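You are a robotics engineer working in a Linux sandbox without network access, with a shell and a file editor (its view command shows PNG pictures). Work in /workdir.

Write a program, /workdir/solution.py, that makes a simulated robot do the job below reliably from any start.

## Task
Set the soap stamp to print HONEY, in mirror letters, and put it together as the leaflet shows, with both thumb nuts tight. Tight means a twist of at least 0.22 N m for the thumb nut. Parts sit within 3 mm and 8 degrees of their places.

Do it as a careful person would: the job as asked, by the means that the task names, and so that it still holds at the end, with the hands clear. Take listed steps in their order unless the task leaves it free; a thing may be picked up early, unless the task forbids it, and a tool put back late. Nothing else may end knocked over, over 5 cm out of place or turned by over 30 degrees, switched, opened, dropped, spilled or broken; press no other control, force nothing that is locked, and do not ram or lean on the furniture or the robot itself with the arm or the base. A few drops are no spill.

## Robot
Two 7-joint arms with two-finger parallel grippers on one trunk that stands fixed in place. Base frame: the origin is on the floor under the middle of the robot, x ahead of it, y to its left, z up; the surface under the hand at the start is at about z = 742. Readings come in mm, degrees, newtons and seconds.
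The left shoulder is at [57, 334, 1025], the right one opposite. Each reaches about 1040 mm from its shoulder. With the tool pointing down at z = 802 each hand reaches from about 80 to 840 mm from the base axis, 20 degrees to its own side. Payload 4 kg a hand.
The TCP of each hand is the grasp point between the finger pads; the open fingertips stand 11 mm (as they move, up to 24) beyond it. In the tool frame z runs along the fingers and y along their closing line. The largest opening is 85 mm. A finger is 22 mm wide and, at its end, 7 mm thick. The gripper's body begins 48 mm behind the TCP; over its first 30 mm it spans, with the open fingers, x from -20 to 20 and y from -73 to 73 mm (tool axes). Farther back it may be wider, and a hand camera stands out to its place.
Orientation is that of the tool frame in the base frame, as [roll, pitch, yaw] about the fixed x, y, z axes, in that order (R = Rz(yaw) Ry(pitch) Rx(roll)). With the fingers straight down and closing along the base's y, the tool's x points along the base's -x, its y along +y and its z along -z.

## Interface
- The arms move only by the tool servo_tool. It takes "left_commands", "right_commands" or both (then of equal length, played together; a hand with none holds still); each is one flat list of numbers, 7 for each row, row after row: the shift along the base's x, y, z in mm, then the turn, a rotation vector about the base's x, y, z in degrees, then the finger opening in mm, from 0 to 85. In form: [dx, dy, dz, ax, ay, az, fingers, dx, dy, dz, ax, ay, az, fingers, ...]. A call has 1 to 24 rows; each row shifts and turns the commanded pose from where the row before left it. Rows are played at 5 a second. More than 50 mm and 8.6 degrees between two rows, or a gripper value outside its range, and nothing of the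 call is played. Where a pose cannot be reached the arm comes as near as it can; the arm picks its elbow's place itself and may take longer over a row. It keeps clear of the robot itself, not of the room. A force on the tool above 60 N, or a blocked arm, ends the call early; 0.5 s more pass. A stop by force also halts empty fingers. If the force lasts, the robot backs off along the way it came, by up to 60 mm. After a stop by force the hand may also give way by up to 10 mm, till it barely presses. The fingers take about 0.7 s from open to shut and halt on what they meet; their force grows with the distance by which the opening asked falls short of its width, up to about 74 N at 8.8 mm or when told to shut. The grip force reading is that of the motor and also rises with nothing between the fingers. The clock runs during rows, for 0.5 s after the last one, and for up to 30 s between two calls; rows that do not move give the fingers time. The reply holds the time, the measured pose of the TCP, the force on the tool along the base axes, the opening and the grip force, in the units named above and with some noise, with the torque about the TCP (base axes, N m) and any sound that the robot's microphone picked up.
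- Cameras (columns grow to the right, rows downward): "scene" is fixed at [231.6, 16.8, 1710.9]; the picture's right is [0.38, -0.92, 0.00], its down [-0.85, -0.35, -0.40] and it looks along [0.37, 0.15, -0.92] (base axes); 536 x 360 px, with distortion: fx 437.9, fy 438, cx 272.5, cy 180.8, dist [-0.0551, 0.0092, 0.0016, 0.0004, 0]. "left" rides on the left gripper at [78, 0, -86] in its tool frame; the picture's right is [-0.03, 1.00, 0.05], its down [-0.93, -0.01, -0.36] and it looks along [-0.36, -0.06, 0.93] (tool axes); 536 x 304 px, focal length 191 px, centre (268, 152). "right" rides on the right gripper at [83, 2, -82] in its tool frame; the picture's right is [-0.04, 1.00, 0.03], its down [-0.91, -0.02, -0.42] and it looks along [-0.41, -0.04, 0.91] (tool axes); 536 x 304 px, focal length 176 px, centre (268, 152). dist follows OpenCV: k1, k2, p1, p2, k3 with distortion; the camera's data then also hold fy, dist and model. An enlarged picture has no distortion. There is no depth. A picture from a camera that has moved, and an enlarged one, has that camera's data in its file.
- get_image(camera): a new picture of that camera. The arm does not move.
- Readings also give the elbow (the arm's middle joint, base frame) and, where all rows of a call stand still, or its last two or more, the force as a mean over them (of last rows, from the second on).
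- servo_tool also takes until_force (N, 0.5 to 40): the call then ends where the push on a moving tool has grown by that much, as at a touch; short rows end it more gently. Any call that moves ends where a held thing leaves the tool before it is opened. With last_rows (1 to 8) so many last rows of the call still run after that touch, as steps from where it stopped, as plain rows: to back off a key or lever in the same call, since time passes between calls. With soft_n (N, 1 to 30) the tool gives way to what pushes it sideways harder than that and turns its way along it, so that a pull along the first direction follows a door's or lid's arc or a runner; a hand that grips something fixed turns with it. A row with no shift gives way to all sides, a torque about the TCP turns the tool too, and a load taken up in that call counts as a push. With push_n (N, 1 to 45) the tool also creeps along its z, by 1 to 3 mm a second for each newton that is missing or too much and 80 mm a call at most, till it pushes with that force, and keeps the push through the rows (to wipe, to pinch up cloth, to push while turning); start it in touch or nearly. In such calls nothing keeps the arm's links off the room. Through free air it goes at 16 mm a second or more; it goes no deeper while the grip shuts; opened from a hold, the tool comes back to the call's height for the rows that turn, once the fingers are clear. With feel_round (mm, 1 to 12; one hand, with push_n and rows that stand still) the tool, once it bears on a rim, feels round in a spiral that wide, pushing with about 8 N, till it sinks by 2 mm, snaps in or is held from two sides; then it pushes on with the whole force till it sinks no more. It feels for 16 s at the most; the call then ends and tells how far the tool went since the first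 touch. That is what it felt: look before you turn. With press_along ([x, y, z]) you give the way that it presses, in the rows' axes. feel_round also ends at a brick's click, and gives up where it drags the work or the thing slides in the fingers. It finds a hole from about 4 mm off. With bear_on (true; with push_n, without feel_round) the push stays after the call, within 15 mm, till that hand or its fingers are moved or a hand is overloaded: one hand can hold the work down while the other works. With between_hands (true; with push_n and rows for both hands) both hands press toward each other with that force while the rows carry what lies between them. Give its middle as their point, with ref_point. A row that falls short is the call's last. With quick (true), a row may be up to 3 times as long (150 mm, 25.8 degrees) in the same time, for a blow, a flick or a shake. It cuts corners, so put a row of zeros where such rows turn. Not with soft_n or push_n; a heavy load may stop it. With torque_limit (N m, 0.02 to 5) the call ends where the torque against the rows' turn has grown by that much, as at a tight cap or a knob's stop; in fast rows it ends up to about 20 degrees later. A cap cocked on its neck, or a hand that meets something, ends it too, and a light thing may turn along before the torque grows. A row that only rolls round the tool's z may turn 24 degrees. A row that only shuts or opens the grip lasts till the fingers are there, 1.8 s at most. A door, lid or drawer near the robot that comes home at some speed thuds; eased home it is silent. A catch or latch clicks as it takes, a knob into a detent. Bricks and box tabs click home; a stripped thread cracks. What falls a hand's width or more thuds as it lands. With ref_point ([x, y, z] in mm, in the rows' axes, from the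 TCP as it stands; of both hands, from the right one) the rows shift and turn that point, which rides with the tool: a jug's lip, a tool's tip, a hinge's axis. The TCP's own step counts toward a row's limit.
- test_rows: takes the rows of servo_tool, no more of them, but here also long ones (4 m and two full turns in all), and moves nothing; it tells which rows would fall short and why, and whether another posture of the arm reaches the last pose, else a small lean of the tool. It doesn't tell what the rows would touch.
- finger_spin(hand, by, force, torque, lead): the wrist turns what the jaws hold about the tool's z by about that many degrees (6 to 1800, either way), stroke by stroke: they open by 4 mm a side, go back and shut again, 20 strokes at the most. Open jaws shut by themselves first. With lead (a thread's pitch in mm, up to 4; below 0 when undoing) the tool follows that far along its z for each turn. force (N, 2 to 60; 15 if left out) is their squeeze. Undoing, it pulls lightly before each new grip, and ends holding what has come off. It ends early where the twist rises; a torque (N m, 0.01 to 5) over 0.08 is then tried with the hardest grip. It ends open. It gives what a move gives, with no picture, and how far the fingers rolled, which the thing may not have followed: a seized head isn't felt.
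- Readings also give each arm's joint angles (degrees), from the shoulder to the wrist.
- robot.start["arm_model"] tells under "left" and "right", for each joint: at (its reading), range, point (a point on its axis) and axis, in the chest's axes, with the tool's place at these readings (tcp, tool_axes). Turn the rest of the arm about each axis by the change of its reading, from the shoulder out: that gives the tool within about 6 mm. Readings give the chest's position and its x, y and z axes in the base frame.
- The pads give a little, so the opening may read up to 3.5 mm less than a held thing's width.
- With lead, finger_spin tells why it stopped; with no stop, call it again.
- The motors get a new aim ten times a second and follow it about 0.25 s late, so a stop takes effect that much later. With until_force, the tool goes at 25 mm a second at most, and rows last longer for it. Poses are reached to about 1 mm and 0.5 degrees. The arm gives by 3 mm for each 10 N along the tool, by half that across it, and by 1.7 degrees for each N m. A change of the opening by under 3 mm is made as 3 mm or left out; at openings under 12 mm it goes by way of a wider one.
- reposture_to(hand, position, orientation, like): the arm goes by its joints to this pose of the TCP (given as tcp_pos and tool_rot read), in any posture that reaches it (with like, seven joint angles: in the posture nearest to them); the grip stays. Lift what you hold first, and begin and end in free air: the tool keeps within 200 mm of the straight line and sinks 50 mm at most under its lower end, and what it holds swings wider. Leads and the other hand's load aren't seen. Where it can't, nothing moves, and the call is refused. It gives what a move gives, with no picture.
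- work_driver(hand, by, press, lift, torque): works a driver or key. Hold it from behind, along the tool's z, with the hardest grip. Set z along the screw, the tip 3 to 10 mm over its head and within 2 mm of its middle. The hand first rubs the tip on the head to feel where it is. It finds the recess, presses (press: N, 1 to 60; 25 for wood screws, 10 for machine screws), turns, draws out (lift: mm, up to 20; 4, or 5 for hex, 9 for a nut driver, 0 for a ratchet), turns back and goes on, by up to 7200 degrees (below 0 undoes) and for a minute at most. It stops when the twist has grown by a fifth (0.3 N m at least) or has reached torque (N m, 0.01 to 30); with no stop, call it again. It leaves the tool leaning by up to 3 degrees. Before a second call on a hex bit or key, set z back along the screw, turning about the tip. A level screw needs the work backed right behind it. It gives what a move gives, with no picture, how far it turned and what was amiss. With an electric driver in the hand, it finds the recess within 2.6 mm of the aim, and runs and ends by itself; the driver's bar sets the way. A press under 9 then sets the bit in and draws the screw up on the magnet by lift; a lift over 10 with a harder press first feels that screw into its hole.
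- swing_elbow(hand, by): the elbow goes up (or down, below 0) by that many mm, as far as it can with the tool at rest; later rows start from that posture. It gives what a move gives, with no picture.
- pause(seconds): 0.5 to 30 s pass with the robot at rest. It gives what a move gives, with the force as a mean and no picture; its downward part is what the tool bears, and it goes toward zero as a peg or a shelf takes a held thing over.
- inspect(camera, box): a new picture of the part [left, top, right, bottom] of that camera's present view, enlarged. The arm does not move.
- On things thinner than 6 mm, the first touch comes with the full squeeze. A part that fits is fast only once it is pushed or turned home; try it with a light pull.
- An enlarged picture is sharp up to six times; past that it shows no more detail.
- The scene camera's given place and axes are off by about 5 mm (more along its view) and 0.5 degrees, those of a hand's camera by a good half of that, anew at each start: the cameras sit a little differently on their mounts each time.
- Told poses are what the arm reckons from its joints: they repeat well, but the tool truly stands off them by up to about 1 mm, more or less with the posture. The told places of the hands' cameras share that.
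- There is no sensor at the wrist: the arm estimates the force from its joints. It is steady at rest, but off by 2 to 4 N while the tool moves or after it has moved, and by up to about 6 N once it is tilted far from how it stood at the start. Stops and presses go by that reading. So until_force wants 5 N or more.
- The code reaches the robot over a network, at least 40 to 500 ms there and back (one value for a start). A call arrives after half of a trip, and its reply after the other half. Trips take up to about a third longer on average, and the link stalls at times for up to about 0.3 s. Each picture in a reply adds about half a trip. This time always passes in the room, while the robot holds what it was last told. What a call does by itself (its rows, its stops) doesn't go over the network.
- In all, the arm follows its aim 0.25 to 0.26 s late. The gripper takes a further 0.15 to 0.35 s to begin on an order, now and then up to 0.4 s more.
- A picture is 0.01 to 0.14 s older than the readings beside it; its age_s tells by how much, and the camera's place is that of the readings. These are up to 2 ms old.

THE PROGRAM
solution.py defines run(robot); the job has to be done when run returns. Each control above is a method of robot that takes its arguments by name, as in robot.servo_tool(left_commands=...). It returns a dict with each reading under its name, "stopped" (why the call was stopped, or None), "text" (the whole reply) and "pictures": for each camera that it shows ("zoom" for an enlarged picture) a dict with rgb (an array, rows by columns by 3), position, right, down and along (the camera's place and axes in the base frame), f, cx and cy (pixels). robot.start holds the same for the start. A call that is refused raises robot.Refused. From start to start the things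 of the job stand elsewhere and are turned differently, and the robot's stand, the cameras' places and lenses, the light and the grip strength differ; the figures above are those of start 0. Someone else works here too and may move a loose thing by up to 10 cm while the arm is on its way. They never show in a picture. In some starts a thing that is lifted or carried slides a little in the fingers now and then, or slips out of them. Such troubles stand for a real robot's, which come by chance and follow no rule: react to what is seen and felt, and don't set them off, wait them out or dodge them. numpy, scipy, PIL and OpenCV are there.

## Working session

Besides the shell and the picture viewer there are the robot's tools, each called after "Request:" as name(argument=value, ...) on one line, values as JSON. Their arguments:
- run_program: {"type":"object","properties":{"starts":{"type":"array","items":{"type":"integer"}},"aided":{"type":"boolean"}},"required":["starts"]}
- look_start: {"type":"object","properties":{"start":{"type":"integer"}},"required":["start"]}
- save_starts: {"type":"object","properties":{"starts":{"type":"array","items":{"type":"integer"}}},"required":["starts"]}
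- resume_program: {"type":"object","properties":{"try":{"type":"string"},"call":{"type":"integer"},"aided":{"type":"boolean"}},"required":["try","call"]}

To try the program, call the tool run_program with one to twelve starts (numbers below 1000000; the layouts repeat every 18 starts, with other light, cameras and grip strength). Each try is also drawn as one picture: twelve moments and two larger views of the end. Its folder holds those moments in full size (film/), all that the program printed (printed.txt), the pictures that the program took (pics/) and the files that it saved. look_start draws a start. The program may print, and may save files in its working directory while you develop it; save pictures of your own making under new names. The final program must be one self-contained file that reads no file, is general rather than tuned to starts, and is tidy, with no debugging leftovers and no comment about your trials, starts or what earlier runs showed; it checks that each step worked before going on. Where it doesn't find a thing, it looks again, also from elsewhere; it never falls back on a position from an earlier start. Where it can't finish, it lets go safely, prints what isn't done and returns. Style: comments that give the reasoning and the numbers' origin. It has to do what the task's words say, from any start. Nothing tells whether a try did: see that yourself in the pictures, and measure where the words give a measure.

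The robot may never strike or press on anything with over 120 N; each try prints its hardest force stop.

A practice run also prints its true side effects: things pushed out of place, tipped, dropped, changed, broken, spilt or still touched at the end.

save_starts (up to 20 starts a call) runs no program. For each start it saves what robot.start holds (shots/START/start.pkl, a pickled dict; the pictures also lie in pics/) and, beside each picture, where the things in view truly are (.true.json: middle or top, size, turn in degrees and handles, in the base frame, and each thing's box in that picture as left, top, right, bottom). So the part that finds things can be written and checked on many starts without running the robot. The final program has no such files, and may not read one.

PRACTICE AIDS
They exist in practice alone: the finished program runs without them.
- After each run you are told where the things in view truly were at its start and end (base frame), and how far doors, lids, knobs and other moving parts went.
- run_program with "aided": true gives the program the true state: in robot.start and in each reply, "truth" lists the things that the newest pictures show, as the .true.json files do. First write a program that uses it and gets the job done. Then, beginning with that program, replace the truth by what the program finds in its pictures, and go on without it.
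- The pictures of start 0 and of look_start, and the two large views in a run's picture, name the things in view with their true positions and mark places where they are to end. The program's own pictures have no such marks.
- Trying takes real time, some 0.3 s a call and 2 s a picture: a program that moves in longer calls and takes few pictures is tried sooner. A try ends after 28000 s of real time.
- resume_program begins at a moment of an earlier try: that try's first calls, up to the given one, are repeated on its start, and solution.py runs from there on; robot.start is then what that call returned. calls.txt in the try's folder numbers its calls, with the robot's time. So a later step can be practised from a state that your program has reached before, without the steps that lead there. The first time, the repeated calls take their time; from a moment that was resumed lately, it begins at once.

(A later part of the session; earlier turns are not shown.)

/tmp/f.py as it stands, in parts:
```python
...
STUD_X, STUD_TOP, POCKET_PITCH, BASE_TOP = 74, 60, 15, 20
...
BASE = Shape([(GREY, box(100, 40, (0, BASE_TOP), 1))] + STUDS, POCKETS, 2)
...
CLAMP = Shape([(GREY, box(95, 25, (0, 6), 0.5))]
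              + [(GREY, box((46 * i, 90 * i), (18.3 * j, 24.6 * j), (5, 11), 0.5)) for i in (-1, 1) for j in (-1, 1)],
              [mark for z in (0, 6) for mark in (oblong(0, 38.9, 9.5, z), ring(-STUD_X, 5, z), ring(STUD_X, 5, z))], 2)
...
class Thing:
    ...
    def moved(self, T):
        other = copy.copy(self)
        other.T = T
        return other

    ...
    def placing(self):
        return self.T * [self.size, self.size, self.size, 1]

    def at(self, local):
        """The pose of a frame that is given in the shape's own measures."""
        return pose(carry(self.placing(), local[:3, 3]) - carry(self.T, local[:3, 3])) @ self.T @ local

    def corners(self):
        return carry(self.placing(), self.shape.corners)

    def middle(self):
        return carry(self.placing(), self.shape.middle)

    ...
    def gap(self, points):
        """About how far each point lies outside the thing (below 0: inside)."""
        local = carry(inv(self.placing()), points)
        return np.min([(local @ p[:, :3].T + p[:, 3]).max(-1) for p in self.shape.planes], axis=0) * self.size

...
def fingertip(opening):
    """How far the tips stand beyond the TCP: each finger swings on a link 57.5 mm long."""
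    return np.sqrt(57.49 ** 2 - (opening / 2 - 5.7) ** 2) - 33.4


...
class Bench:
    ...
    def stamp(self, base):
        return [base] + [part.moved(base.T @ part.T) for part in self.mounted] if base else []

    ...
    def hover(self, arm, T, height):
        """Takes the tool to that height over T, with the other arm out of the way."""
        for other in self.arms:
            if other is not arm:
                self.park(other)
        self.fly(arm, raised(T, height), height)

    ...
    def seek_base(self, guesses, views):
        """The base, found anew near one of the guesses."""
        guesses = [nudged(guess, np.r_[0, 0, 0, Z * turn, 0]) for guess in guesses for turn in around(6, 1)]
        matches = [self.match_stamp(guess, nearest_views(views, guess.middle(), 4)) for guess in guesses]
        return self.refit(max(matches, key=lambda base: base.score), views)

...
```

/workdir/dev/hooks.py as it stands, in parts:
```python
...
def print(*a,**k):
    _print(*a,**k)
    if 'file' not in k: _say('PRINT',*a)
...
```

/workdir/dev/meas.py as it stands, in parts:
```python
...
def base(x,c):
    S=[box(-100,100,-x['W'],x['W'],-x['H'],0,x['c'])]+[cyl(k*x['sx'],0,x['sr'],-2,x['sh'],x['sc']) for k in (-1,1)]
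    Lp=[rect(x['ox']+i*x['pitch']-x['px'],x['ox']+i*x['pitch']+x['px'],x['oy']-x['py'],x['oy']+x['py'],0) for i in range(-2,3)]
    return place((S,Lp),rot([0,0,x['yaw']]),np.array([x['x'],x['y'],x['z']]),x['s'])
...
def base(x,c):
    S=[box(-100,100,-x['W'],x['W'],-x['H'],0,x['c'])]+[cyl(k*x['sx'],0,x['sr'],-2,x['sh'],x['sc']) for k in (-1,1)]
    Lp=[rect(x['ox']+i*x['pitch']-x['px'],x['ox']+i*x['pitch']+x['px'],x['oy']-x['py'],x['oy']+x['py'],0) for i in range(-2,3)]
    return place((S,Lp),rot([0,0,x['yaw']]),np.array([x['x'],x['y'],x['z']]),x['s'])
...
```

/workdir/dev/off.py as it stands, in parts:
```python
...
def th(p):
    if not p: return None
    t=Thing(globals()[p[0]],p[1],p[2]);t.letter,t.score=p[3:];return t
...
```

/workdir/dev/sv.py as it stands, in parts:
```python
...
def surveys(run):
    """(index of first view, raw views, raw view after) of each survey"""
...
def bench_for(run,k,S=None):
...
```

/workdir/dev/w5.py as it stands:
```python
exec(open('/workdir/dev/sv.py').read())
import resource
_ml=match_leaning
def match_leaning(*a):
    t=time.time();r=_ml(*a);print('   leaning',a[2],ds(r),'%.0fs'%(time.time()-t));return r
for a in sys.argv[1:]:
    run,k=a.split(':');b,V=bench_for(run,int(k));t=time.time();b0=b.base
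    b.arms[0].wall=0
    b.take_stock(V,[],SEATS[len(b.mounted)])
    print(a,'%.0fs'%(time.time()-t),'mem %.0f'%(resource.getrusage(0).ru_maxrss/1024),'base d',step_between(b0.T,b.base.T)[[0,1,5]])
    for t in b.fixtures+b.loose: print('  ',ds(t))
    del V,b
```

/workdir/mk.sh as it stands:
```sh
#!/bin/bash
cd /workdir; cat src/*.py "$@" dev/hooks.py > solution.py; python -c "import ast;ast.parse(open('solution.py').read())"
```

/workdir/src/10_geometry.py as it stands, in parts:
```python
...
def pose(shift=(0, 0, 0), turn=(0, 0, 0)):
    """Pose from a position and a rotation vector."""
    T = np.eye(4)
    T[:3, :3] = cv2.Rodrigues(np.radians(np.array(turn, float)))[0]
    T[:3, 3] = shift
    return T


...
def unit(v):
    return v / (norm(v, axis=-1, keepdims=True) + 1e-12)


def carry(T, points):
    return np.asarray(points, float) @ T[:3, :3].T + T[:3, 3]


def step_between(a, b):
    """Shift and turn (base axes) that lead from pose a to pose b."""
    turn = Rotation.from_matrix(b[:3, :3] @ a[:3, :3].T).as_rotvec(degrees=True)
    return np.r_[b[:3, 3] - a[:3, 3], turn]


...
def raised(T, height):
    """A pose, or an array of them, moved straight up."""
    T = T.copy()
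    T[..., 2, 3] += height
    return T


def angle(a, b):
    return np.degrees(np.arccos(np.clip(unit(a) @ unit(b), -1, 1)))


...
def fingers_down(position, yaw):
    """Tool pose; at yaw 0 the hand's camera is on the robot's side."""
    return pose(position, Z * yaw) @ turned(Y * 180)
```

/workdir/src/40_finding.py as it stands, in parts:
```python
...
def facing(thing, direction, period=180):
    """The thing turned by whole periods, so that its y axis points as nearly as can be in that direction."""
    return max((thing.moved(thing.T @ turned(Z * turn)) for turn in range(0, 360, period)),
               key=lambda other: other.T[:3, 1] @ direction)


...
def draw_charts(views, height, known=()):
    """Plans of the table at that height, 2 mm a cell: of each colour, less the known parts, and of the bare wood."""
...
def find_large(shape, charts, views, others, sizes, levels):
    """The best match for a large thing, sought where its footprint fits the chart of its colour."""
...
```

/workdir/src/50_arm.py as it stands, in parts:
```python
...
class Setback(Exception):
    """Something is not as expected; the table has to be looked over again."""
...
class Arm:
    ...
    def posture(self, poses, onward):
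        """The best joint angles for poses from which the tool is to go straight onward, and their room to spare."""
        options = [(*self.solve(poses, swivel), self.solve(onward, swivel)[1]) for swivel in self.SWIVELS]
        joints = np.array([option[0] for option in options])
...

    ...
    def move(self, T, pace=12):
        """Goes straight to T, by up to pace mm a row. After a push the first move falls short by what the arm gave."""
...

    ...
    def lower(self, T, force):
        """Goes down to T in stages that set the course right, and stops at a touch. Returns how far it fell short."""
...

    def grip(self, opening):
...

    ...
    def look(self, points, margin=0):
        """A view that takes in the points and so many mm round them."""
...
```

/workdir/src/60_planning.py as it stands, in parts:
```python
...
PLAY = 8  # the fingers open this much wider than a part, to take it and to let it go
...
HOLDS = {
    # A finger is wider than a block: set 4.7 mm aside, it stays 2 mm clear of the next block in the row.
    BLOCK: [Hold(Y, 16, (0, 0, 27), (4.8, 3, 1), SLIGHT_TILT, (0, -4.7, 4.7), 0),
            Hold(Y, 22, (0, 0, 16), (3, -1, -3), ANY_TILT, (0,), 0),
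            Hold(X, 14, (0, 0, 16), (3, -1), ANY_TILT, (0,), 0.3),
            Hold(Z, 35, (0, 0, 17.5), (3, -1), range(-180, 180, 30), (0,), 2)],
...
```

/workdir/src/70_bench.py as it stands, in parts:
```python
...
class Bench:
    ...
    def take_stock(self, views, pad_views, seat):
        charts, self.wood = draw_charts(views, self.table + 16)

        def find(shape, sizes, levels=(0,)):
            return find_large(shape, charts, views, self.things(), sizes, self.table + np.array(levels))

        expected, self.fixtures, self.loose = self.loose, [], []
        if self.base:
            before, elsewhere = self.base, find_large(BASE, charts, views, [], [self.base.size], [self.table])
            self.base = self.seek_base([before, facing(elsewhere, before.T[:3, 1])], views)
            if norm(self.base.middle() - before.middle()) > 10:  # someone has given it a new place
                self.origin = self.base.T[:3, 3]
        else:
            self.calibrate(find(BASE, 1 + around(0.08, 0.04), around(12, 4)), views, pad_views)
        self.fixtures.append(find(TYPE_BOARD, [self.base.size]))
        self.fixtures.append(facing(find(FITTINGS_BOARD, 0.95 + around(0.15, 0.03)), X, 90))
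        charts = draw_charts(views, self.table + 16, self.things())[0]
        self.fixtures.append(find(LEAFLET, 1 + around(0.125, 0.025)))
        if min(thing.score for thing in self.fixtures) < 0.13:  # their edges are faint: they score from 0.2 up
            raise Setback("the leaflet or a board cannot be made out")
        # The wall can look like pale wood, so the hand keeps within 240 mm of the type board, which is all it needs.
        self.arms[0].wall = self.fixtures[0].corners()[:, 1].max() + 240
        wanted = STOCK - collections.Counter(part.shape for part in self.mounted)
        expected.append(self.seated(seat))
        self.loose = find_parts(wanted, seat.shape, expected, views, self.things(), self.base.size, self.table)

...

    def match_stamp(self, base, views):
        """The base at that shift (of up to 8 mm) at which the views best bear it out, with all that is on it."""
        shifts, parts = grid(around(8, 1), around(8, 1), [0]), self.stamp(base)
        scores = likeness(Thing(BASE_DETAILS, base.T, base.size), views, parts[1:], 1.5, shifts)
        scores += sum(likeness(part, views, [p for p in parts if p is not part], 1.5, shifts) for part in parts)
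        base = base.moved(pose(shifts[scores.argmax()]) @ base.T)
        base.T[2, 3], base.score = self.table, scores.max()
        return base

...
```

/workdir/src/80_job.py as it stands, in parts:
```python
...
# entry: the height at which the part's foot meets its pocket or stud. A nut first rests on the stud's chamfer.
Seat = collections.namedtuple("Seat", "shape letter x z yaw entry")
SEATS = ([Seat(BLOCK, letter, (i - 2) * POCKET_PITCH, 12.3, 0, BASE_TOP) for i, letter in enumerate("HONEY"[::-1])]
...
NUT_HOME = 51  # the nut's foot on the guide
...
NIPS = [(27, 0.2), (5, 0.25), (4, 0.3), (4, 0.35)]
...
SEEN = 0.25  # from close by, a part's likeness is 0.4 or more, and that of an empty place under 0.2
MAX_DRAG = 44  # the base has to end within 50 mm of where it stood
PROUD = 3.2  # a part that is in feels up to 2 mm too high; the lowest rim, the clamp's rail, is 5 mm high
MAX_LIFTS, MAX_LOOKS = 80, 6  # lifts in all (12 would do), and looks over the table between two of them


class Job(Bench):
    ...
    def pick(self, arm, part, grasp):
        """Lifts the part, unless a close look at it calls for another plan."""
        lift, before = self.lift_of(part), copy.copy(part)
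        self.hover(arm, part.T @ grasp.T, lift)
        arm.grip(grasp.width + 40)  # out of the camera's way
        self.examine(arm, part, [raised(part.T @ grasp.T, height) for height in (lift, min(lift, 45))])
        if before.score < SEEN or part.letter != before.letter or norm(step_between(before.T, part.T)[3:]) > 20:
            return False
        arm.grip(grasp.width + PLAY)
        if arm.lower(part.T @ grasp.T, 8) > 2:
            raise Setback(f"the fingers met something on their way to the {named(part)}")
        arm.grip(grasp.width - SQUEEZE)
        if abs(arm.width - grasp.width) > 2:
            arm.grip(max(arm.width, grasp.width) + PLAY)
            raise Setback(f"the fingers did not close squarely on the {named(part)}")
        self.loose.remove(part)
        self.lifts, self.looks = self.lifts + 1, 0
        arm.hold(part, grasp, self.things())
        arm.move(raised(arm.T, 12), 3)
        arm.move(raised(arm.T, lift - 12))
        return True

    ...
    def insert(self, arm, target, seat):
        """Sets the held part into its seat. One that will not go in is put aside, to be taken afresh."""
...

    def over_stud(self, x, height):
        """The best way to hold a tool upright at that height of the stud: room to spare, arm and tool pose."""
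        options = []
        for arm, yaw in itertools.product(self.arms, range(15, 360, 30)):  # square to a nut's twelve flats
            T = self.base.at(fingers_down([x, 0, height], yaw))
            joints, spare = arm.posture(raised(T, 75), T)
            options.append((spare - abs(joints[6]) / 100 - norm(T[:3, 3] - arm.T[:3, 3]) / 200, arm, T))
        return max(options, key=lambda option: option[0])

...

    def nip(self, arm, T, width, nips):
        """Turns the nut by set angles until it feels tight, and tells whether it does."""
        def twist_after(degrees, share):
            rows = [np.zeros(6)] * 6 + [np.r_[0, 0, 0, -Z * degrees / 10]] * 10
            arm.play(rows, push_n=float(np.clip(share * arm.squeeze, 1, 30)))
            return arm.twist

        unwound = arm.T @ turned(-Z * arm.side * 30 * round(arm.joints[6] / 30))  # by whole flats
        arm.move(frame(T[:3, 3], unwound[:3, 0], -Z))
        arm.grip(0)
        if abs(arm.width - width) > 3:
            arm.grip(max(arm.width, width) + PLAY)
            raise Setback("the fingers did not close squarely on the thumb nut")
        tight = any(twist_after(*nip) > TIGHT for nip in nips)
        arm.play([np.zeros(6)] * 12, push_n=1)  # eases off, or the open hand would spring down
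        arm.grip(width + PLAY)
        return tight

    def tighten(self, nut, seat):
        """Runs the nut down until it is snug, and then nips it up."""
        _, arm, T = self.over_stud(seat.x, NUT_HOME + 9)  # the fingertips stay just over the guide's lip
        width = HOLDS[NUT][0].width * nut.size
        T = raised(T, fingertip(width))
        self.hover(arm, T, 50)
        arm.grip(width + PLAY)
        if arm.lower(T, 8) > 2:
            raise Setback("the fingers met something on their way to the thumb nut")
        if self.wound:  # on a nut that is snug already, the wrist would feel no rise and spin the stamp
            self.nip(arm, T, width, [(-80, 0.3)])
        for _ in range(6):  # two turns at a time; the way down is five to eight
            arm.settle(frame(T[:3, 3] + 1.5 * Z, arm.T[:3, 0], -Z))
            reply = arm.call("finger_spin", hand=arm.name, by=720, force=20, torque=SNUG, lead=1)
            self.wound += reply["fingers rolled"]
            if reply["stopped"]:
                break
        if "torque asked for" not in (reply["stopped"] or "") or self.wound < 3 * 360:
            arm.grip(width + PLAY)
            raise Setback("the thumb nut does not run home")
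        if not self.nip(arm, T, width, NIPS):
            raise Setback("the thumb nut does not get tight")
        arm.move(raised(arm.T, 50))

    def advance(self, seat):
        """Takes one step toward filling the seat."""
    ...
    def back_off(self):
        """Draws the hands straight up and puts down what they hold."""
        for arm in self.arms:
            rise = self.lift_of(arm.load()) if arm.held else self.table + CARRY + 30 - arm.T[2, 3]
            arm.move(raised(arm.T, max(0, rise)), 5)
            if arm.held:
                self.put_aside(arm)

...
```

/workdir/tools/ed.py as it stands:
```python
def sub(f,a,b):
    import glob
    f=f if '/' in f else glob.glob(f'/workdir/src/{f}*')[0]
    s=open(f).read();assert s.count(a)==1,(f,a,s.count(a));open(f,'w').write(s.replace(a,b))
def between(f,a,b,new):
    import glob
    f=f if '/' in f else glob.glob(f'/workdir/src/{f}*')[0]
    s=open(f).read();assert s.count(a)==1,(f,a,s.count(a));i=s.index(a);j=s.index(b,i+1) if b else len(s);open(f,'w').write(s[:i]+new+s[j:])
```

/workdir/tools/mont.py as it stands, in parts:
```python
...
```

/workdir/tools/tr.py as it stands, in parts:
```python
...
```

```bash
cd /workdir && cat dev/sv.py dev/off.py; for r in runs/02*; do n=$(grep -c STOCK $r/log.txt 2>/dev/null); echo -n "$(basename $r):$n "; done; echo; grep -B1 "STOCK" runs/02*/log.txt | grep SEEK | cut -c1-150
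```

```text
exec(open('/workdir/dev/off.py').read())
def surveys(run):
    """(index of first view, raw views, raw view after) of each survey"""
    R=rawviews(run);out=[];i=0
    n=12 if run<'021' else 16
    while i<len(R):
        if R[i]['where'][-1]=='photograph':
            out.append((i,R[i:i+n],R[i+n] if i+n<len(R) else None));i+=n
        else: i+=1
    return [o for o in out if len(o[1])==n],R
def bench_for(run,k,S=None):
    S,R=S or surveys(run);i,raw,after=S[k]
    V=[mkview(c) for c in raw];A={}
    for v in V:
        a=A.setdefault(v.arm.name,v.arm);v.arm=a
        a.mount=([c['mount'] for c in R if c['arm']==a.name])[-1]
    b=Job.__new__(Job);b.arms=[A['left'],A['right']];c=raw[0] if raw[0]['things'] else after
    T=[th(p) for p in c['things']];b.table=c['table'];b.base=T[0];b.origin=b.base.T[:3,3];m=c['mounted']
    b.mounted=[t.moved(inv(b.base.T)@t.T) for t in T[1:1+m]];b.fixtures=[t for t in T[1+m:] if t.shape not in KINDS and k];b.loose=[t for t in T[1+m:] if t.shape in KINDS and k]
    b.walls=[]
    for a in b.arms: a.palette=measure_palette([v for v in V if v.arm is a],b.table)
    return b,V
import sys,glob,pickle,time,types
sys.path.insert(0,'/workdir/tools')
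from mont import mont
from tr import truth
for f in sorted(glob.glob('/workdir/src/*.py')): exec(compile(open(f).read(),f,'exec'))
np.set_printoptions(precision=2,suppress=True,linewidth=170)
def load(d):
    s=int(d.split('start')[1]);st=pickle.load(open(f'/workdir/shots/{s}/start.pkl','rb'));A={};V=[]
    for h in ('left','right'):
        p=st['pictures'][h];T=pose(st[h+'_tcp_pos']);T[:3,:3]=Rotation.from_euler('xyz',st[h+'_tool_rot'],degrees=True).as_matrix()
        A[h]=types.SimpleNamespace(name=h,mount=inv(T)@frame(p['position'],p['right'],p['along']))
    for c in pickle.load(open(d+'/log.pkl','rb')):
        a=A[c['hand']];a.T=pose(c['p']);a.T[:3,:3]=c['R'];a.width=c['w']
        rgb=cv2.imdecode(c['rgb'],1)[...,::-1]
        tiles=[np.hsplit(r,rgb.shape[1]//536) for r in np.vsplit(rgb,rgb.shape[0]//304)]
        v=View(a,join_tiles(tiles),c['f'],(c['cx'],c['cy']));v.tag=c['tag'];V.append(v)
    return s,A,V
SH={'block':BLOCK,'spacer':SPACER,'guide':GUIDE,'nut':NUT,'clamp':CLAMP,'base':BASE}
def true_things(tr):
    out=[];s=[t for t in tr if 'base' in t['name']][0]['size'][0]/200
    for t in tr:
        k=t['name'].split()[-1];sh=SH.get(k) or (TYPE_BOARD if 'type' in t['name'] else FITTINGS_BOARD)
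        th=Thing(sh,pose(t['centre'],Z*t['yaw'])@pose(-sh.middle*s),s);th.name=t['name'];th.tilt=t['tilt']
        if k=='block': th.letter=t['name'].split()[2].upper()
        out.append(th)
    return out
def bgr(v): return np.clip(np.exp(v.image/GRADES)-20,0,255).astype(np.uint8)[...,::-1].copy()
def crop(v,things,others=(),px=300,margin=1.25):
    th=things[0];c=v.project(th.middle());r=th.shape.radius*th.size*margin*v.focal/carry(inv(v.camera()),th.middle())[2];k=px/2/r
    im=cv2.warpAffine(bgr(v),np.array([[k,0,px/2-k*c[0]],[0,k,px/2-k*c[1]]]),(px,px),flags=cv2.INTER_CUBIC)
    for th in things:
        p=v.outline(th)[0];p=p[v.shows(carry(th.placing(),p),others)]
        for u in np.round((v.project(carry(th.placing(),p))-c)*k+px/2).astype(int):
            if (u>=0).all() and (u<px-1).all(): im[u[1]:u[1]+2,u[0]:u[0]+2]=(0,255,0)
    return im
RUNS=sorted(glob.glob('/workdir/runs/00[78]_*'),key=lambda d:int(d.split('start')[1]))
def loadgt(d):
    s,A,V=load(d);M,R=pickle.load(open('/workdir/dev/gt.pkl','rb'))[s];TT=[]
    for h in A: A[h].mount=M[h]
    for n,T,sz in R:
        k=n.split()[-1];t=Thing(SH.get(k) or (TYPE_BOARD if 'type' in n else FITTINGS_BOARD),T,sz);t.name=n;TT.append(t)
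        if k=='block': t.letter=n.split()[2].upper()
    return s,A,V,TT

def th(p):
    if not p: return None
    t=Thing(globals()[p[0]],p[1],p[2]);t.letter,t.score=p[3:];return t
def rawviews(run):
    f=open(f'/workdir/runs/{run}/views.pkl','rb');out=[]
    while True:
        try: out.append(pickle.load(f))
        except Exception: return out
def mkview(c):
    a=types.SimpleNamespace(name=c['arm'],T=c['T'],width=c['width'],mount=c['mount'],palette=c['palette'],held=th(c['held']))
    v=View(a,np.float32(cv2.imdecode(c['rgb'],1)[...,::-1]),c['focal'],c['centre'])
    v.things=[th(p) for p in c['things']];v.held=a.held;v.load=a.held and [a.held.moved(a.T@a.held.T)];v.where=c['where'];v.n=c['n'];v.table=c['table'];v.mounted=c['mounted']
    return v
def label(im,s): cv2.putText(im,str(s),(4,16),0,.5,(0,255,255),1);return im
SN={v:k for k,v in list(globals().items()) if isinstance(v,Shape)}
def ds(t): return '%s %s y%.1f t%.1f s%.2f'%(t.letter or SN[t.shape].lower(),t.middle().round(1),heading(t.T[:,0]),angle(t.T[:3,2],Z),t.score)
020_start21:2 020_start22:2 020_start27:3 020_start29:1 020_start31:0 020_start35:0 020_start36:5 020_start37:2 021_start21:0 022_start21:2 022_start25:3 022_start27:2 022_start31:3 022_start35:2 022_start38:2 023_start31: 024_start38: 025_start31: 026_start31: 027_start39:4 027_start40:2 027_start41:1 027_start42:1 027_start43:1 027_start44:2 028_start21:3 028_start31:2 028_start40:2 028_start41:1 028_start42:1 028_start45:2 
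runs/020_start21/log.txt-[958 1411 v123]   SEEK d [-122.2  -33.9   32.5] 2.73 max 156.4
runs/020_start22/log.txt-[760 869 v101]   SEEK d [-0.1  0.3 -0.1] 3.55 max 0.4
runs/020_start27/log.txt-[1214 1800 v151]   SEEK d [-0.  -0.6 -0.3] 3.64 max 1.2
runs/020_start36/log.txt-[354 302 v38]   SEEK d [-0.3  0.8 -0. ] 1.16 max 0.9
runs/020_start36/log.txt-[1066 1028 v128]   SEEK d [-0.4  0.4 -0. ] 3.27 max 0.6
runs/020_start36/log.txt-[1350 1538 v160]   SEEK d [ -9.6   1.7 -10.8] 3.39 max 30.0
runs/020_start37/log.txt-[852 986 v121]   SEEK d [ 0.1  0.2 -0. ] 4.55 max 0.3
runs/022_start21/log.txt-[1078 1414 v137]   SEEK d [ 3.5 -1.4 -3.6] 3.23 max 9.2
runs/022_start25/log.txt-[525 459 v62]   SEEK d [-0.4 -0.1 -0.1] 1.30 max 0.5
runs/022_start25/log.txt-[1114 1102 v140]   SEEK d [-0.4 -0.1  0.1] 2.42 max 0.6
runs/022_start27/log.txt-[686 798 v91]   SEEK d [0.7 0.3 0. ] 2.74 max 0.8
runs/022_start31/log.txt-[913 1282 v120]   SEEK d [ 8.5  4.9 -2.1] 2.83 max 13.2
runs/022_start31/log.txt-[1118 1513 v137]   SEEK d [19.  -8.5 13.2] 3.92 max 43.8
runs/022_start35/log.txt-[1024 1628 v131]   SEEK d [-0.1 -0.7 -0.2] 3.74 max 1.0
runs/022_start38/log.txt-[440 299 v46]   SEEK d [ 0.3 -0.5  0.1] 1.30 max 0.7
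runs/027_start39/log.txt-[614 658 v76]   SEEK d [-0.4 -0.6 -0.1] 2.40 max 0.9
runs/027_start39/log.txt-[1217 1394 v153]   SEEK d [-0.5 -0.1 -0. ] 3.43 max 0.6
runs/027_start39/log.txt-[1414 1573 v172]   SEEK d [-0.3  0.  -0.1] 3.43 max 0.4
runs/027_start40/log.txt-[606 575 v74]   SEEK d [ 0.  -0.5 -0. ] 3.15 max 0.5
runs/027_start44/log.txt-[536 690 v62]   SEEK d [ 0.1 -0.3 -0. ] 1.87 max 0.4
runs/028_start21/log.txt-[1082 1426 v137]   SEEK d [ 0.2 -8.5 -6.3] 1.08 max 19.2
runs/028_start21/log.txt-[1277 1597 v155]   SEEK d [-0.6 -6.7 -5.7] 3.70 max 16.5
runs/028_start31/log.txt-[979 1372 v128]   SEEK d [-0.   8.7 -6.5] 3.54 max 20.8
runs/028_start40/log.txt-[901 1192 v114]   SEEK d [-0.1 -0.2 -0.2] 4.27 max 0.6
runs/028_start45/log.txt-[438 521 v45]   SEEK d [-0.1  0.2 -0. ] 0.70 max 0.3
```

```bash
cd /workdir && cat > dev/b1.py <<'E'
exec(open('/workdir/dev/sv.py').read())
import gc
for run in sys.argv[1:]:
    S=surveys(run)
    for k in range(1,len(S[0])):
        if S[0][k][2] is None: continue
        b,V=bench_for(run,k,S);true=th(S[0][k][2]['things'][0])
        if (run,k)==('028_start21',1): true=th(S[0][2][2]['things'][0])
        t=time.time();charts=draw_charts(V,b.table+16)[0]
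        e=facing(find_large(BASE,charts,V,[],[b.base.size],[b.table]),true.T[:3,1])
        o='%s:%d m%d base %s %.2f'%(run,k,len(b.mounted),step_between(true.T,e.T)[[0,1,5]].round(1),e.score)
        if len(b.mounted)>7:
            c=facing(find_large(CLAMP,charts,V,[],[b.base.size],[b.table+33*b.base.size]),true.T[:3,1])
            o+='  clamp %s %.2f'%(step_between(true.T,c.T)[[0,1,5]].round(1),c.score)
        print(o,'%.0fs'%(time.time()-t),flush=True)
        del b,V;gc.collect()
    del S
E
(timeout 560 python dev/b1.py 028_start21 028_start31 028_start40 028_start45 027_start39 027_start40 > /tmp/a.txt 2>&1 &) ; timeout 560 python dev/b1.py 027_start44 022_start21 022_start25 022_start27 022_start31 022_start35 022_start38; cat /tmp/a.txt
```

```text
027_start44:1 m2 base [ 0. -0. -0.] 0.54 3s
022_start21:1 m11 base [209.5 198.7 -77.5] 0.20  clamp [0.2 0.2 0. ] 0.23 20s
022_start25:1 m1 base [ 0.1 -0.1 -0. ] 0.52 5s
022_start25:2 m8 base [-0.1 -0.4 -0. ] 0.22  clamp [0.3 0.4 0.1] 0.30 19s
022_start27:1 m4 base [ 0.1 -0.1 -0. ] 0.32 9s
022_start31:1 m10 base [0.2 0.2 0. ] 0.17  clamp [ 0.2 -0.3  0.1] 0.20 16s
022_start31:2 m11 base [0.  0.7 0.2] 0.22  clamp [0.4 0.  0.2] 0.18 16s
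022_start38:1 m1 base [0.  0.2 0.1] 0.47 3s
028_start21:1 m11 base [212.8 212.3 -69. ] 0.19  clamp [-0.3  0.3  0.1] 0.21 20s
028_start21:2 m11 base [212.8 214.6 -69. ] 0.17  clamp [0.1 0.1 0. ] 0.21 21s
028_start31:1 m11 base [ 0.2 -0.2 -0.2] 0.16  clamp [ 0.5  0.1 -0.2] 0.20 17s
028_start40:1 m10 base [ 0.  -0.1 -0.1] 0.27  clamp [ 0.5 -0.3  0. ] 0.20 17s
028_start45:1 m0 base [ 0.1  0.  -0. ] 0.45 3s
027_start39:1 m4 base [ 0.1 -0.1 -0.1] 0.38 9s
```

```bash
cd /workdir && cp -r src /tmp/src_028 && python - <<'E'
import sys
sys.path.insert(0,'/workdir/tools')
from ed import *
between('80','    def over_stud(self','    def nip(self','''    def over_base(self, x, height, yaws=FLATS):
        """The best way to hold a tool upright at that point of the base: room to spare, arm and tool pose."""
        options = []
        for arm, yaw in itertools.product(self.arms, yaws):
            T = self.base.at(fingers_down([x, 0, height], yaw))
            joints, spare = arm.posture(raised(T, 75), T)
            options.append((spare - abs(joints[6]) / 100 - norm(T[:3, 3] - arm.T[:3, 3]) / 200, arm, T))
        return max(options, key=lambda option: option[0])

    def reach_for_stamp(self, arm, T, opening):
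        self.hover(arm, T, 55)
        arm.grip(opening)
        if arm.lower(T, 8) > 2:
            raise Setback("the fingers met something on their way to the stamp")

    def leave_stamp(self, arm, motions):
        """Draws the open hand up and finds the stamp again, which has made about one of these motions."""
        arm.move(raised(arm.T, 70))
        guesses = [self.base.moved(motion @ self.base.T) for motion in motions]
        self.base = self.seek_base(guesses, [arm.look(np.vstack([guess.corners() for guess in guesses]), 10)])

    def drag(self, arm, T, width, motion):
        """Takes the stamp with the tool at T, where it is that wide, and slides it over the table."""
        self.reach_for_stamp(arm, T, width + 22)
        arm.grip(0)
        arm.move(motion @ arm.T, 2)
        arm.grip(70)
        self.leave_stamp(arm, [motion])

    def draw_base_nearer(self):
        """Nuts are turned with the tool upright. If a stud is too far out for that, the base is drawn by the other."""
        (spare, _, far), (_, arm, near) = sorted((self.over_base(x, STUD_TOP) for x in (-STUD_X, STUD_X)),
                                                 key=lambda option: option[0])
        pull = unit(near[:3, 3] - far[:3, 3])
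        way = 0
        rim = carry(self.base.placing(), BASE.skin[:, 0])
        while (norm(self.base.T[:3, 3] + (way + 2) * pull - self.origin) <= MAX_DRAG
               and all(thing.gap(rim + (way + 2) * pull).min() > min(2, thing.gap(rim).min() - 1)
                       for thing in self.fixtures + self.loose)):
            way += 2
        if spare <= 0 and way >= 6:
            self.drag(arm, near, 8, pose(way * pull))

    def straighten(self, arm, stud):
        """On a smooth table the stamp turns a little with the nut. It is then taken by its clamp and set back."""
        before = self.base.T
        self.leave_stamp(arm, [pose(stud, -Z * turn) @ pose(-stud) for turn in (0, 11, 22)])
        if angle(before[:3, 0], self.base.T[:3, 0]) > MAX_TURN:
            width = HOLDS[CLAMP][0].width * self.base.size
            _, arm, T = self.over_base(0, CLAMP_SEAT - 3, (0, 180))
            self.drag(arm, raised(T, fingertip(width)), width, before @ inv(self.base.T))

''')
sub('80','''        _, arm, T = self.over_stud(seat.x, NUT_HOME + 9)''','''        _, arm, T = self.over_base(seat.x, NUT_HOME + 9)''')
sub('80','''        self.hover(arm, T, 50)
        arm.grip(width + PLAY)
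        if arm.lower(T, 8) > 2:
            raise Setback("the fingers met something on their way to the thumb nut")
''','''        self.reach_for_stamp(arm, T, width + PLAY)
''')
sub('80','''            arm.grip(width + PLAY)
            raise Setback("the thumb nut does not run home")
        if not self.nip(arm, T, width, NIPS):
            raise Setback("the thumb nut does not get tight")
        arm.move(raised(arm.T, 50))
''','''            raise Setback("the thumb nut does not run home")
        tight = self.nip(arm, T, width, NIPS)
        self.straighten(arm, T[:3, 3])
        if not tight:
            raise Setback("the thumb nut does not get tight")
''')
sub('80','''            arm.grip(max(arm.width, width) + PLAY)
''','')
sub('80','''            arm.grip(max(arm.width, grasp.width) + PLAY)
''','')
sub('80','''        for arm in self.arms:
            rise =''','''        for arm in self.arms:
            if not arm.held and abs(arm.width - arm.opening) > 1:  # shut on something that is not to be lifted
                arm.grip(arm.width + PLAY)
            rise =''')
sub('80','''Seat = collections''','''CLAMP_SEAT = 33  # on the spacers
Seat = collections''') if 0 else None
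sub('80','''MAX_DRAG = 44  # the base has to end within 50 mm of where it stood
''','''MAX_DRAG = 44  # the base has to end within 50 mm of where it stood
MAX_TURN = 9  # degrees for each nut; the base has to end within 30 of how it stood
FLATS = range(15, 360, 30)  # the tool's turns at which it is square to a nut's twelve flats
''')
sub('80','''self.over_base(0, CLAMP_SEAT - 3, (0, 180))''','''self.over_base(0, BASE_TOP + 10, (0, 180))  # the fingertips reach 3 mm under the clamp''')
between('70','''        if self.base:
            before, elsewhere''','''        else:
            self.calibrate''','''        if self.base:
            self.find_base_again(charts, views)
''')
sub('70','''    def match_stamp(self''','''    def find_base_again(self, charts, views):
        """Seeks the base where it was and anywhere else; once the clamp hides it, also by that."""
        before, guesses = self.base, [self.base]
        for part in self.stamp(before):
            if part.shape in (BASE, CLAMP):
                T = facing(find_large(part.shape, charts, views, [], [part.size], [part.T[2, 3]]), before.T[:3, 1]).T
                guesses.append(before.moved(raised(T, self.table - T[2, 3])))
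        self.base = self.seek_base(guesses, views)
        if norm(self.base.middle() - before.middle()) > 10:  # someone has given it a new place
            self.origin = self.base.T[:3, 3]

    def match_stamp(self''')
E
./mk.sh; grep -n "over_stud" -r src dev/hooks.py; awk 'length>120' src/*.py; timeout 500 python dev/w5.py 028_start21:1 028_start45:1 | grep -v "^  "; grep -n "finger_spin" runs/028_start21/calls.txt | head; sed -n 146,160p runs/028_start21/log.txt | cut -c1-200; cat dev/xe.py | head -50
```

```text
028_start21:1 46s mem 404 base d [ -0.74 -14.91 -12.  ]
028_start45:1 21s mem 420 base d [-0.07  0.21 -0.03]
840:840 1075.7 s finger_spin
846:846 1140.9 s finger_spin
848:848 1202.5 s finger_spin
850:850 1229.1 s finger_spin
1331:1331 1757.2 s finger_spin
1333:1333 1819.9 s finger_spin
1339:1339 1886.3 s finger_spin
1345:1345 1909.2 s finger_spin
[812 988 v111]   SEEK d [0.  0.4 0.1] 4.02 max 0.4
[822 994 v112]   SLIDE [-0. -0.] r0.0
[822 994 v112]   BASE d [ 0.   0.2 -0. ]
[825 1002 v112]   LOWER 12 short -0.4 [-0.2 -0.4] F [-2.8, -2.7, 4.3]
[834 1013 v114]   SEEN nut [555.8  -9.  802.5] y29.0 t0.0 s0.71 d [0.2 0.2 0.4]
[834 1013 v114]   SITS True [ 0.  -0.2  0. ]
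[834 1013 v114]   SITS True [ 0.  -0.2  0. ]
[840 1076 v114]   reply finger_spin {'hand': 'right', 'by': 720, 'force': 20, 'torque': 0.08, 'lead': 1}  | fingers rolled: 720.0 | strokes: 5
[846 1141 v114]   reply finger_spin {'hand': 'right', 'by': 720, 'force': 20, 'torque': 0.08, 'lead': 1}  | fingers rolled: 720.0 | strokes: 5
[848 1202 v114]   reply finger_spin {'hand': 'right', 'by': 720, 'force': 20, 'torque': 0.08, 'lead': 1}  | fingers rolled: 720.0 | strokes: 5
[850 1229 v114]   reply finger_spin {'hand': 'right', 'by': 720, 'force': 20, 'torque': 0.08, 'lead': 1} the twist at the wrist rose to the torque asked for | fingers rolled: 93.0 | strokes: 3
[853 1237 v114]   NIP [  3.5   1.1  -0.3   0.2  -0.7 -26.8] w 26.9 26.9 F [-1.8, 0.0, 11.7] Tz 0.26 grip 59.5
[854 1241 v114]   NIP [ 0.3  0.2 -0.1  0.  -0.2 -4.8] w 26.9 26.9 F [-2.7, -2.1, 15.4] Tz 0.4 grip 59.7
[855 1244 v114]   NIP [-2.5 -1.7  0.1 -0.1  0.5 -0.3] w 26.9 26.9 F [3.2, -1.9, -0.1] Tz 0.21 grip 59.3
[857 1247 v114] NUT 2253.0
import numpy as np
def run(robot):
    st=robot.start
    h=min(('left','right'),key=lambda h:st[h+'_tcp_pos'][2]);P=np.array(st[h+'_tcp_pos'])
    def tr(tag,r):
        t=robot.get_image(camera=h)['truth']
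        n=min((x for x in t if 'nut' in x['name']),key=lambda x:np.linalg.norm(np.array(x['centre'][:2])-P[:2]),default=None)
        b=[x for x in t if 'base' in x['name']]
        print(tag,'p',np.round(r[h+'_tcp_pos']-P,1),'yaw',r[h+'_tool_rot'][2],'w',r[h+'_gripper_width'],'F',r[h+'_wrist_force'],'Tz',r[h+'_torque'][2],'| nut',n and n['yaw'],'base',b and b[0]['yaw'],(r['stopped'] or '')[:60],[l for l in r['text'].split('\n') if 'sound' in l or 'crack' in l],flush=True)
    def play(rows,**k): return robot.servo_tool(**{h+'_commands':[float(v) for r in rows for v in r]},**k)
    def turn(d,n,o,dz=0): return [[0,0,dz/n,0,0,d/n,o]]*n
    tr('start',st)
    play(turn(0,2,38));tr('grip',play(turn(0,2,0)))
    for by,n,push in PLAN:
        tr('nip %d/%d/%d'%(by,n,push),play(turn(0,5,0)+turn(-by,n,0),**({'push_n':push} if push else {})))
    tr('ease',play(turn(0,12,0),push_n=1))
    tr('open',play(turn(0,2,38)))
    tr('up',play(turn(0,1,38,2)));tr('up',play(turn(0,5,38,50)))
PLAN=[(26,10,25),(5,10,25)]
```

Request:
run_program(starts=[21,46,47,48,49,50])

```text
start 21: the program ran to its end; ended at 1790 s after 1157 calls; force stops 0; side effects: none; picture: runs/029_start21/film.png
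truly, at the start (base frame, mm): stamp base middle [664.0, -10.0, 767.0], turned -1.0 degrees; brass letter h block middle [768.0, 142.0, 755.0], turned 2.0 degrees; brass letter o block middle [537.0, 271.0, 746.0], turned 11.0 degrees; brass letter n block middle [639.0, 113.0, 749.0], turned 177.0 degrees; brass letter e block middle [614.0, 276.0, 763.0], turned 92.0 degrees; brass letter y block middle [752.0, 228.0, 755.0], turned 64.0 degrees; window clamp middle [733.0, -247.0, 763.0], turned 96.0 degrees; black spacer middle [575.0, -228.0, 753.0], turned 77.0 degrees; red bar guide middle [654.0, -183.0, 756.0], turned -81.0 degrees; black spacer middle [591.0, -293.0, 753.0], turned 7.0 degrees; red bar guide middle [650.0, -283.0, 756.0], turned -94.0 degrees; thumb nut middle [605.0, -175.0, 754.0], turned -130.0 degrees; thumb nut middle [557.0, -335.0, 754.0], turned 128.0 degrees; brass letter l block middle [616.0, 202.0, 763.0], turned 92.0 degrees; brass letter k block middle [615.0, 239.0, 763.0], turned -88.0 degrees; type board middle [657.0, 222.0, 747.0], turned -88.0 degrees
truly, at the end (base frame, mm): stamp base middle [623.0, -12.0, 767.0], turned -2.0 degrees; brass letter h block middle [650.0, -13.0, 768.0], turned -2.0 degrees; brass letter o block middle [637.0, -12.0, 768.0], turned 178.0 degrees; brass letter n block middle [622.0, -12.0, 768.0], turned -2.0 degrees; brass letter e block middle [609.0, -11.0, 768.0], turned -2.0 degrees; brass letter y block middle [595.0, -11.0, 768.0], turned -2.0 degrees; window clamp middle [623.0, -12.0, 776.0], turned -2.0 degrees; black spacer middle [691.0, -14.0, 765.0], turned 74.0 degrees; red bar guide middle [680.0, -14.0, 785.0], turned -2.0 degrees; black spacer middle [554.0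, -10.0, 765.0], turned 32.0 degrees; red bar guide middle [565.0, -10.0, 785.0], turned 177.0 degrees; thumb nut middle [691.0, -14.0, 795.0], turned 96.0 degrees; thumb nut middle [554.0, -9.0, 795.0], turned 34.0 degrees; brass letter k block middle [615.0, 239.0, 763.0], turned -88.0 degrees; brass letter l block middle [616.0, 202.0, 763.0], turned 92.0 degrees; type board middle [657.0, 222.0, 747.0], turned -88.0 degrees
Looking again: the fingers did not close squarely on the letter block O.
The stamp is set to HONEY and both nuts are tight.

start 46: the program ran to its end; ended at 3082 s after 2276 calls; force stops 0; side effects: none; picture: runs/029_start46/film.png
truly, at the start (base frame, mm): stamp base middle [670.0, 94.0, 772.0], turned 2.0 degrees; brass letter h block middle [752.0, 234.0, 760.0], turned -50.0 degrees; brass letter o block middle [758.0, 273.0, 760.0], turned -35.0 degrees; brass letter n block middle [762.0, 332.0, 749.0], turned -3.0 degrees; brass letter e block middle [766.0, 174.0, 760.0], turned 108.0 degrees; brass letter y block middle [538.0, 316.0, 753.0], turned 76.0 degrees; window clamp middle [684.0, -171.0, 767.0], turned 89.0 degrees; black spacer middle [525.0, -192.0, 756.0], turned -66.0 degrees; red bar guide middle [593.0, -190.0, 760.0], turned -179.0 degrees; black spacer middle [542.0, -259.0, 756.0], turned 178.0 degrees; red bar guide middle [621.0, -256.0, 760.0], turned -96.0 degrees; thumb nut middle [536.0, -129.0, 758.0], turned -4.0 degrees; thumb nut middle [568.0, -297.0, 758.0], turned -127.0 degrees; fittings board middle [614.0, -206.0, 752.0], turned -78.0 degrees; brass letter l block middle [606.0, 262.0, 768.0], turned 87.0 degrees; brass letter k block middle [608.0, 302.0,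 768.0], turned -93.0 degrees
truly, at the end (base frame, mm): stamp base middle [633.0, 96.0, 772.0], turned 6.0 degrees; brass letter h block middle [603.0, 93.0, 773.0], turned 6.0 degrees; brass letter o block middle [618.0, 95.0, 773.0], turned 6.0 degrees; brass letter n block middle [633.0, 97.0, 773.0], turned -174.0 degrees; brass letter e block middle [648.0, 98.0, 773.0], turned -174.0 degrees; brass letter y block middle [663.0, 100.0, 773.0], turned -174.0 degrees; window clamp middle [633.0, 96.0, 782.0], turned 6.0 degrees; black spacer middle [707.0, 104.0, 770.0], turned -33.0 degrees; red bar guide middle [571.0, 90.0, 792.0], turned -174.0 degrees; black spacer middle [559.0, 89.0, 770.0], turned -160.0 degrees; red bar guide middle [695.0, 103.0, 792.0], turned 6.0 degrees; thumb nut middle [707.0, 104.0, 802.0], turned -161.0 degrees; thumb nut middle [559.0, 89.0, 802.0], turned 166.0 degrees; brass letter k block middle [608.0, 302.0, 768.0], turned -93.0 degrees; brass letter l block middle [606.0, 262.0, 768.0], turned 87.0 degrees; type board middle [652.0, 279.0, 750.0], turned -93.0 degrees
Looking again: the letter block has slipped out of the fingers.
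Looking again: the left arm finds no way to where it is needed.
Looking again: the left arm finds no way to where it is needed.
Looking again: the letter block Y has slipped out of the fingers.
Looking again: the bar guide has slipped out of the fingers.
Looking again: the thumb nut has slipped out of the fingers.
Looking again: the thumb nut has slipped out of the fingers.
The stamp is set to HONEY and both nuts are tight.

start 47: the program ran to its end; ended at 1891 s after 1186 calls; force stops 0; side effects: none; picture: runs/029_start47/film.png
truly, at the start (base frame, mm): stamp base middle [590.0, 105.0, 772.0], turned 49.0 degrees; brass letter h block middle [676.0, 219.0, 761.0], turned -145.0 degrees; brass letter o block middle [717.0, 233.0, 761.0], turned 95.0 degrees; brass letter n block middle [559.0, 383.0, 768.0], turned 82.0 degrees; brass letter e block middle [542.0, 272.0, 768.0], turned 82.0 degrees; brass letter y block middle [544.0, 220.0, 761.0], turned 108.0 degrees; window clamp middle [644.0, -158.0, 770.0], turned 86.0 degrees; black spacer middle [522.0, -207.0, 758.0], turned -141.0 degrees; red bar guide middle [524.0, -115.0, 762.0], turned -156.0 degrees; black spacer middle [588.0, -45.0, 758.0], turned 82.0 degrees; red bar guide middle [571.0, -199.0, 762.0], turned 159.0 degrees; thumb nut middle [520.0, -67.0, 760.0], turned 57.0 degrees; thumb nut middle [528.0, -255.0, 753.0], turned 133.0 degrees; brass letter l block middle [548.0, 309.0, 768.0], turned 82.0 degrees; brass letter k block middle [553.0, 346.0, 768.0], turned -98.0 degrees; type board middle [592.0, 321.0, 752.0], turned -98.0 degrees
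truly, at the end (base frame, mm): stamp base middle [590.0, 105.0, 772.0], turned 50.0 degrees; brass letter h block middle [572.0, 84.0, 773.0], turned -130.0 degrees; brass letter o block middle [581.0, 94.0, 773.0], turned -130.0 degrees; brass letter n block middle [589.0, 105.0, 773.0], turned -129.0 degrees; brass letter e block middle [598.0, 116.0, 773.0], turned -130.0 degrees; brass letter y block middle [608.0, 127.0, 773.0], turned -131.0 degrees; window clamp middle [589.0, 105.0, 781.0], turned 50.0 degrees; black spacer middle [634.0, 158.0, 770.0], turned -121.0 degrees; red bar guide middle [553.0, 61.0, 791.0], turned -129.0 degrees; black spacer middle [545.0, 52.0, 770.0], turned 86.0 degrees; red bar guide middle [627.0, 150.0, 791.0], turned 50.0 degrees; thumb nut middle [545.0, 52.0, 800.0], turned 165.0 degrees; thumb nut middle [634.0, 158.0, 800.0], turned -98.0 degrees; brass letter k block middle [553.0, 346.0, 768.0], turned -98.0 degrees; brass letter l block middle [548.0, 309.0, 768.0], turned 82.0 degrees; type board middle [592.0, 321.0, 752.0], turned -98.0 degrees
Looking again: the thumb nut is not where it should be.
The stamp is set to HONEY and both nuts are tight.

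start 48: the program ran to its end; ended at 2169 s after 1172 calls; force stops 0; side effects: none; picture: runs/029_start48/film.png
truly, at the start (base frame, mm): stamp base middle [669.0, 132.0, 771.0], turned -97.0 degrees; brass letter h block middle [757.0, 370.0, 751.0], turned -107.0 degrees; brass letter o block middle [740.0, 272.0, 758.0], turned 121.0 degrees; brass letter n block middle [485.0, 373.0, 751.0], turned 113.0 degrees; brass letter e block middle [684.0, 265.0, 758.0], turned -98.0 degrees; brass letter y block middle [591.0, 189.0, 751.0], turned -1.0 degrees; window clamp middle [753.0, -123.0, 764.0], turned 100.0 degrees; black spacer middle [599.0, -73.0, 754.0], turned 87.0 degrees; red bar guide middle [674.0, -72.0, 758.0], turned 178.0 degrees; black spacer middle [780.0, 23.0, 747.0], turned 112.0 degrees; red bar guide middle [610.0, -146.0, 758.0], turned -169.0 degrees; thumb nut middle [621.0, 2.0, 748.0], turned 81.0 degrees; thumb nut middle [621.0, -218.0, 756.0], turned -8.0 degrees; brass letter l block middle [590.0, 331.0, 767.0], turned 108.0 degrees; brass letter k block middle [577.0, 371.0, 767.0], turned -72.0 degrees; fittings board middle [681.0, -127.0, 749.0], turned -91.0 degrees
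truly, at the end (base frame, mm): stamp base middle [669.0, 131.0, 771.0], turned -97.0 degrees; brass letter h block middle [665.0, 101.0, 772.0], turned 83.0 degrees; brass letter o block middle [667.0, 116.0, 772.0], turned 83.0 degrees; brass letter n block middle [669.0, 132.0, 772.0], turned 83.0 degrees; brass letter e block middle [671.0, 147.0, 772.0], turned -97.0 degrees; brass letter y block middle [672.0, 163.0, 772.0], turned -97.0 degrees; window clamp middle [668.0, 132.0, 781.0], turned 83.0 degrees; black spacer middle [659.0, 54.0, 769.0], turned 93.0 degrees; red bar guide middle [676.0, 196.0, 792.0], turned 83.0 degrees; red bar guide middle [660.0, 68.0, 792.0], turned -97.0 degrees; thumb nut middle [678.0, 208.0, 803.0], turned 47.0 degrees; thumb nut middle [659.0, 55.0, 803.0], turned -104.0 degrees; brass letter k block middle [577.0, 371.0, 767.0], turned -72.0 degrees; brass letter l block middle [590.0, 331.0, 767.0], turned 108.0 degrees; type board middle [628.0, 365.0, 748.0], turned -72.0 degrees
Looking again: the letter block is not where it should be.
The stamp is set to HONEY and both nuts are tight.

start 49: the program ran to its end; ended at 2139 s after 1706 calls; force stops 0; side effects: none; picture: runs/029_start49/film.png
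truly, at the start (base frame, mm): stamp base middle [633.0, -138.0, 771.0], turned -177.0 degrees; brass letter h block middle [809.0, 41.0, 758.0], turned 100.0 degrees; brass letter o block middle [808.0, 89.0, 758.0], turned -6.0 degrees; brass letter n block middle [631.0, 98.0, 766.0], turned -106.0 degrees; brass letter e block middle [652.0, 2.0, 752.0], turned -8.0 degrees; brass letter y block middle [823.0, 151.0, 758.0], turned 149.0 degrees; window clamp middle [719.0, -331.0, 765.0], turned 103.0 degrees; black spacer middle [553.0, -283.0, 755.0], turned -134.0 degrees; red bar guide middle [647.0, -283.0, 758.0], turned -74.0 degrees; black spacer middle [584.0, -349.0, 755.0], turned -38.0 degrees; red bar guide middle [631.0, -396.0, 758.0], turned -67.0 degrees; thumb nut middle [574.0, -230.0, 756.0], turned 109.0 degrees; thumb nut middle [582.0, -420.0, 756.0], turned -94.0 degrees; brass letter l block middle [646.0, 136.0, 766.0], turned 69.0 degrees; brass letter k block middle [660.0, 174.0, 766.0], turned -111.0 degrees; type board middle [696.0, 139.0, 748.0], turned -111.0 degrees
truly, at the end (base frame, mm): stamp base middle [634.0, -138.0, 771.0], turned -177.0 degrees; brass letter h block middle [604.0, -139.0, 771.0], turned -177.0 degrees; brass letter o block middle [619.0, -138.0, 771.0], turned 3.0 degrees; brass letter n block middle [634.0, -138.0, 771.0], turned 3.0 degrees; brass letter e block middle [649.0, -137.0, 771.0], turned -177.0 degrees; brass letter y block middle [665.0, -136.0, 771.0], turned -177.0 degrees; window clamp middle [635.0, -138.0, 780.0], turned -177.0 degrees; black spacer middle [710.0, -133.0, 768.0], turned -134.0 degrees; red bar guide middle [698.0, -134.0, 791.0], turned 3.0 degrees; black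 spacer middle [559.0, -142.0, 768.0], turned -73.0 degrees; red bar guide middle [571.0, -141.0, 791.0], turned -177.0 degrees; thumb nut middle [559.0, -142.0, 801.0], turned 66.0 degrees; thumb nut middle [710.0, -133.0, 801.0], turned -151.0 degrees; brass letter k block middle [660.0, 174.0, 766.0], turned -111.0 degrees; brass letter l block middle [646.0, 136.0, 766.0], turned 69.0 degrees; fittings board middle [650.0, -326.0, 750.0], turned -89.0 degrees
Looking again: the letter block N has slipped out of the fingers.
Looking again: the fingers did not close squarely on the spacer.
Looking again: the bar guide is not where it should be.
Looking again: the bar guide is not where it should be.
The stamp is set to HONEY and both nuts are tight.

start 50: the program ran to its end; ended at 1517 s after 926 calls; force stops 0; side effects: none; picture: runs/029_start50/film.png
truly, at the start (base frame, mm): stamp base middle [602.0, 92.0, 774.0], turned 172.0 degrees; brass letter h block middle [649.0, 147.0, 752.0], turned -122.0 degrees; brass letter o block middle [721.0, 282.0, 762.0], turned 74.0 degrees; brass letter n block middle [547.0, 242.0, 770.0], turned 81.0 degrees; brass letter e block middle [710.0, 337.0, 762.0], turned -159.0 degrees; brass letter y block middle [580.0, 189.0, 762.0], turned 161.0 degrees; window clamp middle [664.0, -189.0, 772.0], turned 85.0 degrees; black spacer middle [534.0, -129.0, 760.0], turned -134.0 degrees; red bar guide middle [592.0, -133.0, 763.0], turned -125.0 degrees; black spacer middle [513.0, -236.0, 760.0], turned -139.0 degrees; red bar guide middle [568.0, -259.0, 763.0], turned -129.0 degrees; thumb nut middle [569.0, -189.0, 761.0], turned -172.0 degrees; thumb nut middle [497.0, -276.0,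 761.0], turned 3.0 degrees; brass letter l block middle [553.0, 281.0, 770.0], turned 81.0 degrees; brass letter k block middle [559.0, 320.0, 770.0], turned -99.0 degrees; type board middle [600.0, 294.0, 753.0], turned -99.0 degrees
truly, at the end (base frame, mm): stamp base middle [603.0, 93.0, 774.0], turned 172.0 degrees; brass letter h block middle [632.0, 89.0, 775.0], turned -8.0 degrees; brass letter o block middle [617.0, 91.0, 775.0], turned -8.0 degrees; brass letter n block middle [603.0, 93.0, 775.0], turned 172.0 degrees; brass letter e block middle [588.0, 95.0, 775.0], turned -8.0 degrees; brass letter y block middle [573.0, 96.0, 775.0], turned -8.0 degrees; window clamp middle [603.0, 93.0, 784.0], turned -7.0 degrees; black spacer middle [531.0, 103.0, 772.0], turned -123.0 degrees; red bar guide middle [663.0, 85.0, 794.0], turned -8.0 degrees; black spacer middle [674.0, 83.0, 772.0], turned -158.0 degrees; red bar guide middle [543.0, 100.0, 794.0], turned 173.0 degrees; thumb nut middle [675.0, 83.0, 804.0], turned -16.0 degrees; thumb nut middle [530.0, 102.0, 804.0], turned 72.0 degrees; brass letter k block middle [559.0, 320.0, 770.0], turned -99.0 degrees; brass letter l block middle [553.0, 281.0, 770.0], turned 81.0 degrees; type board middle [600.0, 294.0, 753.0], turned -99.0 degrees
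The stamp is set to HONEY and both nuts are tight.
```

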